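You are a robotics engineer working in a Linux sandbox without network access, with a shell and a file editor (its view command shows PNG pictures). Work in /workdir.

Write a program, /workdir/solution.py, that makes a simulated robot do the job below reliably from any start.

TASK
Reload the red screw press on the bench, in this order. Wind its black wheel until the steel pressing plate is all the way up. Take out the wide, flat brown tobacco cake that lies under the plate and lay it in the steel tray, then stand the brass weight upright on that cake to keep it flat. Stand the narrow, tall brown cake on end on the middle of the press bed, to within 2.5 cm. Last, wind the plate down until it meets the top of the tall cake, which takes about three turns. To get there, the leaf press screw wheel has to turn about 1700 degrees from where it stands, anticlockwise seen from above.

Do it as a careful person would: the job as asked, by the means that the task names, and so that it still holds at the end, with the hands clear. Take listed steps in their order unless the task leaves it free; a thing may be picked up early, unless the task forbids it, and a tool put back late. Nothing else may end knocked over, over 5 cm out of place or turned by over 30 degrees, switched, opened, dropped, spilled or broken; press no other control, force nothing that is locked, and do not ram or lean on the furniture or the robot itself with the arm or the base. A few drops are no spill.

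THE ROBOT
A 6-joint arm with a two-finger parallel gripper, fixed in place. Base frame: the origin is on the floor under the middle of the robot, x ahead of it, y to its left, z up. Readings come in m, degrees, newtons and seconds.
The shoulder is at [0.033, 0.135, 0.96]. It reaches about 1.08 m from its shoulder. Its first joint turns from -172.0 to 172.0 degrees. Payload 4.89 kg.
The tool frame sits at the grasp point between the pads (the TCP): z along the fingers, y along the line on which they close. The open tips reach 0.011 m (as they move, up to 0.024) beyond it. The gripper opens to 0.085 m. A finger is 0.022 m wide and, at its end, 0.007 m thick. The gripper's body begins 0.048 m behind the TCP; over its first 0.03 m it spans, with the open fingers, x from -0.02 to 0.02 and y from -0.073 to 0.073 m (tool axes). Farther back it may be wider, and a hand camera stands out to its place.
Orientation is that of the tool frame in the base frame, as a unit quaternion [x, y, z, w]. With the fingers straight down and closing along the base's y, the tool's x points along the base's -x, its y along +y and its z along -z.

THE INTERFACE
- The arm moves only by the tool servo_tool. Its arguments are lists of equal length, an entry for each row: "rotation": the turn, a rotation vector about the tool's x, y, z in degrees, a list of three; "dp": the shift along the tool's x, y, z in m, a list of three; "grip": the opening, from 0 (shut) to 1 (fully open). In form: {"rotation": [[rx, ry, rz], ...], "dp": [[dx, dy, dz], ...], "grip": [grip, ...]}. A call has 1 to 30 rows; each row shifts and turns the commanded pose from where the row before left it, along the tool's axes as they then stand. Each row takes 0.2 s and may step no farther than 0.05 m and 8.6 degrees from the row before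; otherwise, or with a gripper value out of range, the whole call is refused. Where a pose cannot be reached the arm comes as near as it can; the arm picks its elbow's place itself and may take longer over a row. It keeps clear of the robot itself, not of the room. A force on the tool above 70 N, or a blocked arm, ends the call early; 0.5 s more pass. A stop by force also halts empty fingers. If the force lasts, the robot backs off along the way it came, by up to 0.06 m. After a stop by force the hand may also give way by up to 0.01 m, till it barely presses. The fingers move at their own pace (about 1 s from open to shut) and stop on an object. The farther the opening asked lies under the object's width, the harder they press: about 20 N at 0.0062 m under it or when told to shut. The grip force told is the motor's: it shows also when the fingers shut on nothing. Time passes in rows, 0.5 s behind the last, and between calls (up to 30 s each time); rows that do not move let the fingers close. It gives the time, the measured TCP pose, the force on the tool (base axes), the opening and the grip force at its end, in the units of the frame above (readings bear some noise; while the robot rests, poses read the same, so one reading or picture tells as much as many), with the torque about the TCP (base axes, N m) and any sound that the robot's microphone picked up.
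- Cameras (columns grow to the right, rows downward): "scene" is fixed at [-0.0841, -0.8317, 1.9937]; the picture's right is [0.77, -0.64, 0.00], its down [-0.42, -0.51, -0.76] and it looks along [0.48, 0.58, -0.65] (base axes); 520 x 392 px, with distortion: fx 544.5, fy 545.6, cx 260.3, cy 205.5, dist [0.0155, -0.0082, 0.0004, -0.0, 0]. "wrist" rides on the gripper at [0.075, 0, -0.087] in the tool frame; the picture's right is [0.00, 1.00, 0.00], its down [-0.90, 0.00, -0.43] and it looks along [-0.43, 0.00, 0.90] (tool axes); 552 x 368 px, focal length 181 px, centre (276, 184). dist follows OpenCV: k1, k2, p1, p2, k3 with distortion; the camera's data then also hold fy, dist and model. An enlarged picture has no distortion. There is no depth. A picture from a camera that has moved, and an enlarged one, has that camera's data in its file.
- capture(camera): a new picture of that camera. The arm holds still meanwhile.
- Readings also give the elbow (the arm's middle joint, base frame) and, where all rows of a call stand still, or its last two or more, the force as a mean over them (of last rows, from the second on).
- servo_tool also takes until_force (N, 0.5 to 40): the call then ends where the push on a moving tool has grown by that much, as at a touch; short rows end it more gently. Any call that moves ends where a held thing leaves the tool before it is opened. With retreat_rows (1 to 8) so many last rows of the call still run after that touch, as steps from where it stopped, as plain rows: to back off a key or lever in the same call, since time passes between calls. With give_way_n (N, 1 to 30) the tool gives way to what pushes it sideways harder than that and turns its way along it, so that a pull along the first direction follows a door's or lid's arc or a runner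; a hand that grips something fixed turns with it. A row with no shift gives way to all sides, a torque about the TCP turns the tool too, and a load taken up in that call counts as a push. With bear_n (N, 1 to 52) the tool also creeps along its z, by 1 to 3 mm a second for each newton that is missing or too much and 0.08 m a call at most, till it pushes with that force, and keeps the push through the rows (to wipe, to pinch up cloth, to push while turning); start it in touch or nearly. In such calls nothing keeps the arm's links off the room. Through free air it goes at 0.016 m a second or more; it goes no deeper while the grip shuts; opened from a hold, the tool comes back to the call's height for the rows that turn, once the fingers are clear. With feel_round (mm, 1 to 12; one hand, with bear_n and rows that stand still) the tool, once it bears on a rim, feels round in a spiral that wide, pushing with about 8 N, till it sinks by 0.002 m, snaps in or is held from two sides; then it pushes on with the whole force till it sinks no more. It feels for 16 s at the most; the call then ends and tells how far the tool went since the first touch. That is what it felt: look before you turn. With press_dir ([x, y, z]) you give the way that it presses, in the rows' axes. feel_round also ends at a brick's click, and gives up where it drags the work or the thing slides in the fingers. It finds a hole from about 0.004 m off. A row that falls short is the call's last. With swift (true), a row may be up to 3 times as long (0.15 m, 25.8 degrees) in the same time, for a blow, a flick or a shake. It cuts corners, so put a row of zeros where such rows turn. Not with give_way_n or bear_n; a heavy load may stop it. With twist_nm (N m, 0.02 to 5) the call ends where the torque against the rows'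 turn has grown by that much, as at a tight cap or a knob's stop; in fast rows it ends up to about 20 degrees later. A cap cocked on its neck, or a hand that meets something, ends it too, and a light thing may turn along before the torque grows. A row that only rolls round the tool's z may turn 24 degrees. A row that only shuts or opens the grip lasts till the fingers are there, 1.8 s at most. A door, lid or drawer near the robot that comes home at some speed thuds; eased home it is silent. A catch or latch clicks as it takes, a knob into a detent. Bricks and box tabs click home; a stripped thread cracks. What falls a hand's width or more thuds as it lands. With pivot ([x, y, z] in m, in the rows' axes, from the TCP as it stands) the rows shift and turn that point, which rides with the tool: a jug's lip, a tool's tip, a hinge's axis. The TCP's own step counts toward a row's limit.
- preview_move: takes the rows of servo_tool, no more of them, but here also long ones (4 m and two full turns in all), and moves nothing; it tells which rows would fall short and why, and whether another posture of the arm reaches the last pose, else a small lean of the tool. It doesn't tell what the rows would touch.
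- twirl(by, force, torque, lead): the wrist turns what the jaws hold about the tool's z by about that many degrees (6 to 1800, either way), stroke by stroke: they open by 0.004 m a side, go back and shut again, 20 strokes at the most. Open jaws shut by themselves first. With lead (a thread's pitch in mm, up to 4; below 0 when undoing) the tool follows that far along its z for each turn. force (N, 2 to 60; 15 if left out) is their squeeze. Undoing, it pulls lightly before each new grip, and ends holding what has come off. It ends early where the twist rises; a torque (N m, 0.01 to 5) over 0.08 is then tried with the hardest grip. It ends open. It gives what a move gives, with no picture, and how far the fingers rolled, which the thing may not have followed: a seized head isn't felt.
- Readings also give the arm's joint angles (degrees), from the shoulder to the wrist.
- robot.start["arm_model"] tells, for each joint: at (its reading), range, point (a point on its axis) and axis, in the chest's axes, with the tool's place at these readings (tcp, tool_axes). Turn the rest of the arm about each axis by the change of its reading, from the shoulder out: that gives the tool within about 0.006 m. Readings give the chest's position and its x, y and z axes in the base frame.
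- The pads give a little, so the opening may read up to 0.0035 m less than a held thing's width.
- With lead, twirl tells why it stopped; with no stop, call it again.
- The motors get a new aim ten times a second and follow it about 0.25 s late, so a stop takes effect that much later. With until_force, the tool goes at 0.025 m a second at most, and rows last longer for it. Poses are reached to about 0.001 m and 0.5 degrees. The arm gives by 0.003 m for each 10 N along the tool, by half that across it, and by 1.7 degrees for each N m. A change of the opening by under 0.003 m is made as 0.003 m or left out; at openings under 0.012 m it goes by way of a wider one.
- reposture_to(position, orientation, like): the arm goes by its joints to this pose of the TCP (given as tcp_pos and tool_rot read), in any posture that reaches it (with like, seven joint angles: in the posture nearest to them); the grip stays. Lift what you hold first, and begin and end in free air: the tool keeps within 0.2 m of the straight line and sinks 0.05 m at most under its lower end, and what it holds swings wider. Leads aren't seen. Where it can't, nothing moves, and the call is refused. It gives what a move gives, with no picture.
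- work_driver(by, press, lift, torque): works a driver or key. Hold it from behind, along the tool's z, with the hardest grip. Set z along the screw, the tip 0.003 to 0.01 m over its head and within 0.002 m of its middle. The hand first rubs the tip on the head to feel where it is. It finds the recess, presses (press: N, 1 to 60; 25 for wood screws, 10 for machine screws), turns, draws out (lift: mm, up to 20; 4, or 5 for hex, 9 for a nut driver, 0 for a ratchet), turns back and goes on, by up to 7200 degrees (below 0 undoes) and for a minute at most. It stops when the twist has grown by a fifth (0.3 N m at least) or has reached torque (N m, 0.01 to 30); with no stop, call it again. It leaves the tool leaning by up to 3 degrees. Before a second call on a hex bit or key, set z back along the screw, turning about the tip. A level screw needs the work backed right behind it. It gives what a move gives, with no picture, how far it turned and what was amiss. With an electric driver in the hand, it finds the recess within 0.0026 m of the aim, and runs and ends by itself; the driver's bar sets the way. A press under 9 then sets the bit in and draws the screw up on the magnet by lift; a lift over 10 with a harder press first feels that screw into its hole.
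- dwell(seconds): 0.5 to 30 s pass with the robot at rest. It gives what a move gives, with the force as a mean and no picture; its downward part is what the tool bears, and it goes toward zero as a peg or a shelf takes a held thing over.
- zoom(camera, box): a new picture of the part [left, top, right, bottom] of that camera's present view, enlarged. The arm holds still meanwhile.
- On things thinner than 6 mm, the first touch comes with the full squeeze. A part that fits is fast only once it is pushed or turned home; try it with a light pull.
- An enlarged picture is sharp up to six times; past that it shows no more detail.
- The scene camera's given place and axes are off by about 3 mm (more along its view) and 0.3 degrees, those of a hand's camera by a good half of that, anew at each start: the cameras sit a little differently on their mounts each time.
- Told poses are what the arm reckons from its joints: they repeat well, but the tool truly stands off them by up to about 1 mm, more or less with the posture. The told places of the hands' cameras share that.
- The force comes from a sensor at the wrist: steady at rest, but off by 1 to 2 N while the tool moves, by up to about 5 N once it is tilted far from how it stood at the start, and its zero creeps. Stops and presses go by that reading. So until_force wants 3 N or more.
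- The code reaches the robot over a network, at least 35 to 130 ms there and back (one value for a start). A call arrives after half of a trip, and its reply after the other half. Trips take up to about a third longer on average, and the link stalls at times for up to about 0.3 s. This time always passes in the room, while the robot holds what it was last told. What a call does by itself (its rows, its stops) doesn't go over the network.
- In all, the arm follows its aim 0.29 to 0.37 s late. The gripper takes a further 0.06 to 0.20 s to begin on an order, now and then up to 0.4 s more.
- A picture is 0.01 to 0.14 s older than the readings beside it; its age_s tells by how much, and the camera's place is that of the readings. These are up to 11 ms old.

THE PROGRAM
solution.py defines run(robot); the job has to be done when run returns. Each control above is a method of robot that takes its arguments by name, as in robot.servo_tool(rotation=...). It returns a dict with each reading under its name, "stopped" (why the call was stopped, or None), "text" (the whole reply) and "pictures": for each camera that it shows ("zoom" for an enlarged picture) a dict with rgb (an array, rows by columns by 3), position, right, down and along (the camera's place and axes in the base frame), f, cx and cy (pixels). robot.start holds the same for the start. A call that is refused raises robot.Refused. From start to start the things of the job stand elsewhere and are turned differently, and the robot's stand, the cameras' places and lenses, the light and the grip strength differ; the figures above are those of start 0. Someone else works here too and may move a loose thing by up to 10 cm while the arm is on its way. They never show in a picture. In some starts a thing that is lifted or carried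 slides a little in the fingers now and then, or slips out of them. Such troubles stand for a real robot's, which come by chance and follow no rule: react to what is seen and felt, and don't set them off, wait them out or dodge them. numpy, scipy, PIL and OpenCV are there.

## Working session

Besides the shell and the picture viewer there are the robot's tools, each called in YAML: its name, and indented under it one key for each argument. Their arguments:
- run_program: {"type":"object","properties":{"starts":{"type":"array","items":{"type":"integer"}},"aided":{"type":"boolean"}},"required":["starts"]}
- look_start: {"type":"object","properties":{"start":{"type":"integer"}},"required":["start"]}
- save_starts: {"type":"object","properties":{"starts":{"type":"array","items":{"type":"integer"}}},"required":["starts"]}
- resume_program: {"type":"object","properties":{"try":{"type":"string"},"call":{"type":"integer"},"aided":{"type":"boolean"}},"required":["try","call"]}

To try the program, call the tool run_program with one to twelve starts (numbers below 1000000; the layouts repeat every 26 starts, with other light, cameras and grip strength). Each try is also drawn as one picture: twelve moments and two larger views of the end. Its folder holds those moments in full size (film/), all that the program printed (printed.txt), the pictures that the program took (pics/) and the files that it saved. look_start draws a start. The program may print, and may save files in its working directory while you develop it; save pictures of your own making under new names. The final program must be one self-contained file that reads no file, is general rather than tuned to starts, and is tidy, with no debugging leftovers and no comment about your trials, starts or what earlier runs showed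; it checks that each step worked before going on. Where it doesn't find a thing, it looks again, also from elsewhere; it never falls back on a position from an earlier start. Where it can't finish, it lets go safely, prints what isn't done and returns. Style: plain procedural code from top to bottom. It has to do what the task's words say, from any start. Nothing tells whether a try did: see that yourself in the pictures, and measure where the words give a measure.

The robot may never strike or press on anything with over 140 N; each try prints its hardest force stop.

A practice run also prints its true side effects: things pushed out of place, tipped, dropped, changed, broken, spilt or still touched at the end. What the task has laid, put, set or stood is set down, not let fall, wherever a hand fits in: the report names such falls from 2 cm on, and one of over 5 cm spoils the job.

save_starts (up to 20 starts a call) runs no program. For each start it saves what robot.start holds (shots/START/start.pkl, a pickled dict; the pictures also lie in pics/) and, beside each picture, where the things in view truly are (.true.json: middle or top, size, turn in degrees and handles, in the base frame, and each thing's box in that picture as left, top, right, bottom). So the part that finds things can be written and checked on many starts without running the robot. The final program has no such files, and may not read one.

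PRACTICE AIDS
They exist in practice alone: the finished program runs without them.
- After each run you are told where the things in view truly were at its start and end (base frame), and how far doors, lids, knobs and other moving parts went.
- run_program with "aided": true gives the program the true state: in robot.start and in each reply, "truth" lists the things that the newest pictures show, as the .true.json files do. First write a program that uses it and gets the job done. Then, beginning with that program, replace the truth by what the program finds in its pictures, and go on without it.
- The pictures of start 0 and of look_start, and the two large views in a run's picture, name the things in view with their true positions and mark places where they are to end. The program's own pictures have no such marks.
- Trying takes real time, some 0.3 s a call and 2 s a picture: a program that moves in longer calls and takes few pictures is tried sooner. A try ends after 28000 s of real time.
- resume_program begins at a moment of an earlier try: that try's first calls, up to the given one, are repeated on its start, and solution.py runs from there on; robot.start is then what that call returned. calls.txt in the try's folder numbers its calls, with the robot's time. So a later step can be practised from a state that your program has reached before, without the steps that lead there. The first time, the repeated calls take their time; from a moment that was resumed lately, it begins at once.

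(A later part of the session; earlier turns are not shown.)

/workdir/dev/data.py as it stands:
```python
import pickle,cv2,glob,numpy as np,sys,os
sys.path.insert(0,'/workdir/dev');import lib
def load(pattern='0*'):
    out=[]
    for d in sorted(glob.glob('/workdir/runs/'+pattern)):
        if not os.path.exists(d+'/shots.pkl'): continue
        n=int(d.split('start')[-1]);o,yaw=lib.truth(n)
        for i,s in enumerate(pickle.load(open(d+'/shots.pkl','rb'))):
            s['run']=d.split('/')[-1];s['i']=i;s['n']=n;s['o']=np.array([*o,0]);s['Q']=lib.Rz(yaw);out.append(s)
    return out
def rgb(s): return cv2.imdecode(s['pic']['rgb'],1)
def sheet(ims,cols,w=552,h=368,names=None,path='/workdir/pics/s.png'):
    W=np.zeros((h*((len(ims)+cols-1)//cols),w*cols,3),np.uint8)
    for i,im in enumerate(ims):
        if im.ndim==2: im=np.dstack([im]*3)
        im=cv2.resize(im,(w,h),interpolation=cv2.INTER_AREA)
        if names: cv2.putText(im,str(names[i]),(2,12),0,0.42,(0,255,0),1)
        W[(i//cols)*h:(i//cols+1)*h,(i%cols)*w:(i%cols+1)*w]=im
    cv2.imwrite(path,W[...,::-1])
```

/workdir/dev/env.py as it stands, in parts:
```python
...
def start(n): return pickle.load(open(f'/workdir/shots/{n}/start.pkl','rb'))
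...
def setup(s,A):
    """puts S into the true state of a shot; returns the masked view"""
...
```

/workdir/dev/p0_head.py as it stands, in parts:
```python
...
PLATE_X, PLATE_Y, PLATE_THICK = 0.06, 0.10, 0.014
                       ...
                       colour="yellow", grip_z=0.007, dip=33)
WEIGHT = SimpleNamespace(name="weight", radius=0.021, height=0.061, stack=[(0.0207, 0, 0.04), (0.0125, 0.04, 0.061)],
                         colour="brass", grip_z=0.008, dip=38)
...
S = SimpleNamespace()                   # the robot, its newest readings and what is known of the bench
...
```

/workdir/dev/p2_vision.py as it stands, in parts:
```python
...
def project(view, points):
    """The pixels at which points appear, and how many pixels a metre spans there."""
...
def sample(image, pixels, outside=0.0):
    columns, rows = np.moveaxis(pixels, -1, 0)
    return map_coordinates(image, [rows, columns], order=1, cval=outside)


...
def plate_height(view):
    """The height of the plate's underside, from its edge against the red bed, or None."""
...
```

```bash
cd /workdir; sed -i 's/stack=\[(0.0207, 0, 0.04), (0.0125, 0.04, 0.061)\]/stack=[(0.0202, 0, 0.038), (0.0108, 0.038, 0.0605)]/' dev/p0_head.py; cat dev/x3.py; cat > /tmp/t12.py <<'E'
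exec(open('/workdir/dev/env.py').read())
A=load('00[89]*');ims=[];names=[]
for s in [s for s in A if s['label'] in('end',) and s['cam']=='zoom'][:3]+[s for s in A if s['label'] in('loaded',) and s['cam']=='zoom'][:1]:
    v=setup(s,A);print(s['n'],S.plate_z,plate_height(v))
    hs=np.arange(0.87,0.945,0.002);edge=np.array([[(-PLATE_X,y,z) for y in np.linspace(-0.085,0.085,18)] for z in hs])
    print(np.median(sample(v.red,project(v,edge)[0]),axis=1).round(2))
    ims+=[v.picture['rgb'],np.clip(100+v.red*250,0,255).astype(np.uint8)]
sheet(ims,4,460,306)
for n in range(46):
    st=start(n);print(n,[k for k in st['pictures']['wrist'] if k not in('rgb','position','right','down','along','f','cx','cy','age_s')],st['pictures']['wrist']['f'],st['pictures']['wrist']['rgb'].shape[:2],st['pictures']['scene'].get('dist',[0])[0],end='; ')
E
python3 /tmp/t12.py
```

```text
def run(robot):
    resume(robot)
    y = -0.049; dip = 10.5
    R = tool_axes(0, dip); z = 0.874 + 0.024 * np.sin(np.radians(dip)) + 0.011 * np.cos(np.radians(dip))
    move(np.array([-0.1, y, 0.92]), tool_axes(0, 18)); set_gap(0)
    move(np.array([-0.05, y, z + 0.0025]), R, step=0.01, until_force=8); settle()
    st = move(np.array([-0.003, y, z + 0.0025]), R, step=0.003, until_force=4)
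    log("in", tool_pose()[0], st, force())
    st = move(aimed_pose()[0] - up(0.008), R, step=0.0008, until_force=3)
    log("down", tool_pose()[0], aimed_pose()[0], z, st, force())
    move(aimed_pose()[0] - up(0.001)); log(force(), S.now["ft_torque"])
    for k in range(3):
        move(aimed_pose()[0] - [0.015, 0, 0], step=0.003); robot.capture(camera="scene"); log(tool_pose()[0], force())
    move(aimed_pose()[0] + [0, 0, 0.005])
    move(np.array([-0.1, y, 0.91]), R, step=0.01); move(np.array([-0.2, 0, 0.93]), tool_axes(0, 18), step=0.02); robot.capture(camera="wrist")
1 0.8951325 0.8964999999999965
[ 0.32  0.33  0.32  0.29  0.29  0.28  0.28  0.25  0.25  0.24  0.23  0.24  0.24  0.19  0.04  0.03  0.03  0.03  0.03  0.04  0.02  0.   -0.   -0.01 -0.   -0.   -0.   -0.   -0.   -0.   -0.   -0.   -0.
 -0.01 -0.   -0.   -0.01 -0.01]
11 0.895145 0.8939999999999968
[ 0.28  0.29  0.28  0.26  0.26  0.24  0.25  0.25  0.24  0.25  0.25  0.26  0.13  0.03  0.02  0.03  0.03  0.02  0.03  0.01  0.   -0.   -0.   -0.   -0.   -0.   -0.   -0.01 -0.   -0.   -0.   -0.   -0.
 -0.01 -0.01 -0.   -0.   -0.  ]
13 0.895135 0.8939999999999968
[ 0.34  0.32  0.3   0.28  0.25  0.25  0.24  0.25  0.25  0.25  0.25  0.26  0.16  0.04  0.03  0.02  0.03  0.02  0.04  0.01 -0.   -0.   -0.   -0.   -0.   -0.   -0.   -0.   -0.   -0.   -0.   -0.   -0.
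 -0.   -0.   -0.01 -0.   -0.  ]
1 0.9225 0.910499999999995
[ 0.32  0.34  0.32  0.32  0.31  0.31  0.3   0.3   0.29  0.28  0.3   0.3   0.3   0.31  0.3   0.29  0.29  0.27  0.24  0.24  0.2   0.   -0.01 -0.01 -0.02 -0.01  0.02  0.07  0.03  0.01  0.02  0.02  0.02
  0.02  0.    0.   -0.   -0.  ]
0 [] 180.7 (368, 552) 0.0155; 1 [] 180.7 (368, 552) 0.0155; 2 [] 180.7 (368, 552) 0.0155; 3 [] 180.7 (368, 552) 0.0155; 4 [] 180.7 (368, 552) 0.0155; 5 [] 180.7 (368, 552) 0.0155; 6 [] 180.7 (368, 552) 0.0155; 7 [] 180.7 (368, 552) 0.0155; 8 [] 180.7 (368, 552) 0.0155; 9 [] 180.7 (368, 552) 0.0155; 10 [] 180.7 (368, 552) 0.0155; 11 [] 180.7 (368, 552) 0.0155; 12 [] 180.7 (368, 552) 0.0155; 13 [] 180.7 (368, 552) 0.0155; 14 [] 180.7 (368, 552) 0.0155; 15 [] 180.7 (368, 552) 0.0155; 16 [] 180.7 (368, 552) 0.0155; 17 [] 180.7 (368, 552) 0.0155; 18 [] 180.7 (368, 552) 0.0155; 19 [] 180.7 (368, 552) 0.0155; 20 [] 180.7 (368, 552) 0.0155; 21 [] 180.7 (368, 552) 0.0155; 22 [] 180.7 (368, 552) 0.0155; 23 [] 180.7 (368, 552) 0.0155; 24 [] 180.7 (368, 552) 0.0155; 25 [] 180.7 (368, 552) 0.0155; 26 [] 180.7 (368, 552) 0.0155; 27 [] 180.7 (368, 552) 0.0155; 28 [] 180.7 (368, 552) 0.0155; 29 [] 180.7 (368, 552) 0.0155; 30 [] 180.7 (368, 552) 0.0155; 31 [] 180.7 (368, 552) 0.0155; 32 [] 180.7 (368, 552) 0.0155; 33 [] 180.7 (368, 552) 0.0155; 34 [] 180.7 (368, 552) 0.0155; 35 [] 180.7 (368, 552) 0.0155; 36 [] 180.7 (368, 552) 0.0155; 37 [] 180.7 (368, 552) 0.0155; 38 [] 180.7 (368, 552) 0.0155; 39 [] 180.7 (368, 552) 0.0155; 40 [] 180.7 (368, 552) 0.0155; 41 [] 180.7 (368, 552) 0.0155; 42 [] 180.7 (368, 552) 0.0155; 43 [] 180.7 (368, 552) 0.0155; 44 [] 180.7 (368, 552) 0.0155; 45 [] 180.7 (368, 552) 0.0155; 
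```

View /workdir/pics/s.png

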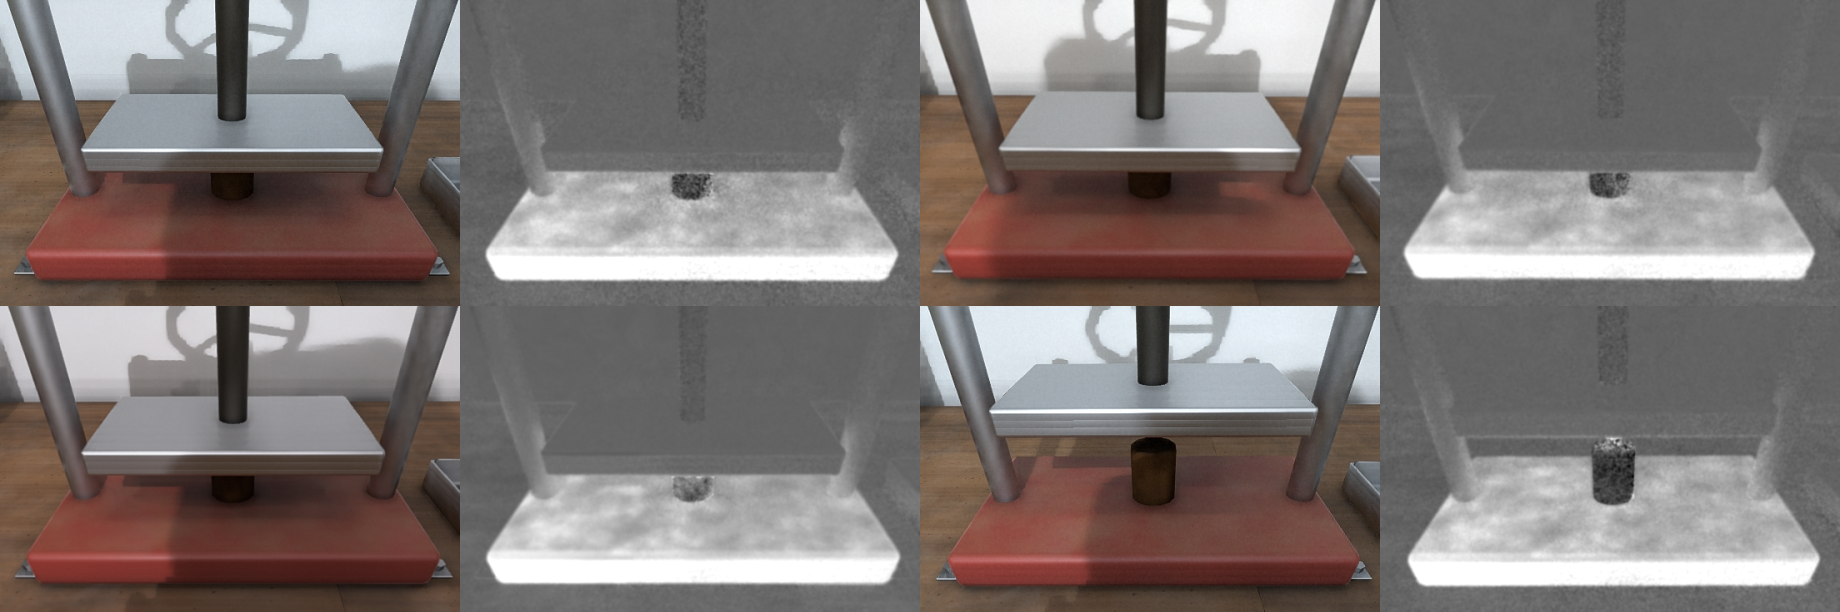

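```bash
cd /workdir; grep -h -E "lower|carry " runs/009_start{1,7,9}/printed.txt | cut -c1-150 | head -50; grep -h -E "turn|crank" runs/009_start7/printed.txt | cut -c1-150; cat dev/fake.py
```

```text
[76.3] carry room 0.009427115970743194
[78.1] carry 0.0588 [-1.8 -2.  -1.4] None
[80.1] lower [-0.    -0.     0.001] [-1.9 -1.7 -0.3] gap 0.0588
[93.3] carry room 0.011895030516666225
[97.9] carry 0.0588 [ 0.7 -1.2 -0.6] None
[97.9] carry room 0.007588580420312428
[99.8] carry 0.0588 [ 1.  -1.  -0.7] None
[105.3] lower [0.     0.     0.0005] [ 1.  -1.1  0.6] gap 0.0588
[121.8] carry room 0.03984915560906535
[124.5] carry 0.042 [ 0.8 -0.8 -5.1] None
[124.5] carry room 0.017066115894266827
[127.3] carry 0.0408 [-0.6 -1.4  2.8] None
[128.4] lower [-0.     0.     0.015] [ 0.2 -0.6  0.8] gap 0.0408
[139.5] carry room 0.019779695536941644
[141.5] carry 0.042 [ 1.  -1.1 -5.3] None
[141.5] carry room 0.01706611589426677
[143.6] carry 0.042 [ 0.6 -1.2 -4.7] None
[147.4] lower [-0.      0.      0.0005] [ 0.9 -1.6 -3.1] gap 0.042
[164.0] carry room 0.011683196707670984
[167.6] carry 0.0372 [-0.5 -1.7 -1.4] None
[171.6] lower [-0.      0.     -0.0003] [-0.7 -1.6  0.1] gap 0.0372
[185.4] carry room 0.006275132834989372
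[187.4] carry 0.0376 [-1.6 -1.8 -0.6] None
[189.6] lower [-0.     -0.      0.0002] [-1.3 -2.1  0.2] gap 0.0376
[71.8] carry room 0.009427115970743194
[73.7] carry 0.0588 [ 0.5 -3.5  0.6] None
[75.6] lower [-0.     -0.      0.0006] [ 0.7 -4.6  1.8] gap 0.0588
[87.0] carry room 0.008397141960741511
[91.6] carry 0.0588 [ 1.2 -2.5 -1.6] None
[91.6] carry room 0.01250322462200755
[93.7] carry 0.0588 [ 0.9 -1.9 -0.6] None
[99.2] lower [-0.      0.      0.0009] [ 0.3 -2.5 -0.5] gap 0.0588
[113.2] carry room 0.04729987602135888
[116.7] carry 0.042 [ 0.9 -2.8 -5.8] None
[116.7] carry room 0.021177943108133153
[118.8] carry 0.042 [-0.2 -2.4 -5.9] None
[122.7] lower [-0.      0.     -0.0007] [ 0.2 -1.9 -4.9] gap 0.042
[145.7] carry room 0.014231649713335792
[149.5] carry 0.0375 [ 0.4 -2.8  0.2] None
[153.4] lower [ 0.     -0.      0.0001] [-0.4 -3.4  1.7] gap 0.0375
[167.3] carry room 0.006275132834989372
[169.2] carry 0.0372 [ 1.1 -4.2 -0.3] None
[171.3] lower [-0.     -0.      0.0006] [ 0.9 -3.5  0.6] gap 0.0372
[71.0] carry room 0.009427115970743194
[72.8] carry 0.0587 [3.3941 0.5657 3.    ] None
[74.9] lower [-0.    -0.     0.001] [3.8184 1.1314 3.3   ] gap 0.0587
[87.9] carry room 0.012526386344823753
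[92.5] carry 0.0587 [2.5456 0.1414 0.8   ] None
[92.5] carry room 0.006661390925032422
[95.2] carry 0.0587 [ 1.4849 -0.2121  0.2   ] None
[11.3] crank gap 0.0176 [-0.5  0.6 -0.3]
[17.1] turn 300.0 wheel 1406.4 Ft 4.9 Fr 7.2 False 0.0171
[22.8] turn 600.0 wheel 1102.1 Ft 4.3 Fr -3.0 False 0.0171
[28.5] turn 900.0 wheel 800.2 Ft 2.6 Fr 6.7 False 0.0176
[34.2] turn 1200.0 wheel 506.2 Ft 4.9 Fr 11.3 False 0.0176
[39.9] turn 1500.0 wheel 202.8 Ft 2.6 Fr -1.3 False 0.0176
[43.0] turn 1640.0 wheel 60.2 Ft 3.2 Fr 0.5 False 0.0176
[46.8] turn 1685.0 wheel 17.4 Ft 5.0 Fr -3.4 False 0.0171
[49.2] turn 1704.0 wheel 0.1 Ft -0.0 Fr -3.1 True 0.0171
[50.1] turn 1705.5 wheel -0.0 Ft 5.4 Fr -4.4 False 0.0171
[51.0] turn 1707.0 wheel -0.0 Ft 11.0 Fr -5.6 False 0.0171
[51.9] turn 1708.5 wheel -0.0 Ft 19.3 Fr -4.7 False 0.0171
[190.6] crank gap 0.0176 [ 0.3 -0.2 -0.2]
[196.3] turn 300.0 wheel 299.6 Ft 3.1 Fr 2.0 False 0.0176
[202.1] turn 600.0 wheel 597.1 Ft 2.2 Fr 17.1 False 0.0171
[207.8] turn 900.0 wheel 895.1 Ft 3.2 Fr 2.6 False 0.0171
[211.4] turn 1060.0 wheel 1057.7 Ft 3.9 Fr -1.3 False 0.0176
[215.1] turn 1105.0 wheel 1097.6 Ft 10.4 Fr 8.8 False 0.0176
[216.6] turn 1105.0 wheel 1098.7 Ft 8.6 Fr 4.4 True 0.0176
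[217.5] turn 1106.5 wheel 1098.6 Ft 13.3 Fr 4.9 False 0.0176
[218.4] turn 1108.0 wheel 1099.4 Ft 17.4 Fr 5.1 False 0.0176
"""A crude stand-in robot for catching slips in the code before a real try."""
import pickle,sys,numpy as np,json
from scipy.spatial.transform import Rotation as Rot
sys.path.insert(0,'/workdir/dev');import lib
class Refused(Exception):pass
class Fake:
    Refused=Refused
    def __init__(s,n):
        s.start=pickle.load(open(f'/workdir/shots/{n}/start.pkl','rb'));o,yaw=lib.truth(n);s.Q=lib.Rz(yaw);s.o=np.array([*o,0]);s.yaw=yaw
        s.p=np.array(s.start['tcp_pos']);s.R=Rot.from_quat(s.start['tool_rot']).as_matrix();s.t=0;s.gap=.085;s.wheel=1700.;s.held=None;s.F=np.zeros(3)
        W=s.W;s.th={'f':[W(0,0,.862),.06,.024],'t':[W(-.22,.02,.8425),.038,.045],'w':[W(-.23,-.13,.8505),.042,.061]};s.tray=W(-.03,-.27,.824)
        s.start['truth']=s.truth()
    def W(s,*a): return s.Q@np.array(a)+s.o
    def H(s): a=np.radians(10+1700-s.wheel);return s.W(.085*np.cos(a),.085*np.sin(a),1.165)
    def truth(s):
        T=[dict(name='leaf press screw wheel',pivot=s.W(0,0,1.096).tolist(),handles=[s.H().tolist()],now=round(s.wheel,1)),dict(name='parts tray',top=s.tray.tolist(),yaw=s.yaw)]
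        for k,(c,d,h) in s.th.items(): T.append(dict(name='weight' if k=='w' else 'cake',centre=c.tolist(),size=[d,d,h],yaw=s.yaw+90,tilt=0,foot_top_z=[c[2]-h/2,c[2]+h/2]))
        return T
    def rep(s,stop=None,pics={}):
        return dict(time_s=round(s.t,1),tcp_pos=s.p.tolist(),tool_rot=Rot.from_matrix(s.R).as_quat().tolist(),contact_force=s.F.tolist(),finger_gap=s.gap,grip_force=0,stopped=stop,text='',pictures=pics,truth=s.truth())
    def reposture_to(s,position,orientation,like): s.p=np.array(position);s.R=Rot.from_quat(orientation).as_matrix();s.t+=4;return s.rep()
    def capture(s,camera): return s.rep(pics={camera:s.start['pictures'][camera]})
    def zoom(s,camera,box): return s.rep(pics={'zoom':s.start['pictures'][camera]})
    def support(s,k):
        l=(s.th[k][0]-s.o)@s.Q
        if k=='w' and np.linalg.norm((s.th[k][0]-s.th['f'][0])[:2])<.03: return s.th['f'][0][2]+.012
        if abs(l[0])<.09 and abs(l[1])<.15: return .85
        if np.all(np.abs((s.th[k][0]-s.tray)@s.Q)[:2]<[.1,.07]): return .824
        return .82
    def servo_tool(s,dp,rotation,grip,until_force=None):
        assert 1<=len(dp)<=30 and len(dp)==len(rotation)==len(grip)
        s.t+=.7;s.F=np.zeros(3)
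        for d,r,g in zip(dp,rotation,grip):
            assert np.linalg.norm(d)<=.05 and np.linalg.norm(r)<=8.6 and 0<=g<=1
            p0,R0=s.p,s.R;s.p=s.p+s.R@d;s.R=s.R@Rot.from_rotvec(r,degrees=True).as_matrix();s.t+=max(.2,np.linalg.norm(d)/.025 if until_force else 0)
            if g>0: s.held=None;s.gap=g*.085
            elif s.held is None:
                s.gap=0;s.t+=1
                if np.linalg.norm(s.H()-s.p)<.01: s.held='h';s.gap=.0175
                for k,(c,D,h) in s.th.items():
                    if np.linalg.norm(c-s.p)<.025: s.held=k;s.gap=D-.001;s.rel=(c-s.p)@s.R
            if s.held=='h':
                l=(s.p-s.o)@s.Q;da=(np.degrees(np.arctan2(l[1],l[0]))-(1710-s.wheel)+180)%360-180;w=s.wheel-da
                s.wheel=np.clip(w,0,1700 if np.linalg.norm((s.th['t'][0]-s.o)[:2])>.05 else 1098)
                if abs(w-s.wheel)>1e-6:
                    s.F=(s.H()-s.p)*3000
                    if until_force: s.p=s.H();s.F*=0;return s.rep("changed by as much; on the row's line")
            elif s.held:
                t=s.th[s.held];t[0]=s.p+s.R@s.rel;pen=s.support(s.held)-(t[0][2]-t[2]/2)
                if pen>1e-5 and until_force: s.p[2]+=pen;t[0][2]+=pen;return s.rep("changed by as much; on the row's line")
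        return s.rep()
if __name__=='__main__':
    import runpy,os;os.chdir('/tmp')
    for n in sys.argv[1:]:
        runpy.run_path('/workdir/solution.py')['run'](Fake(int(n)))
```

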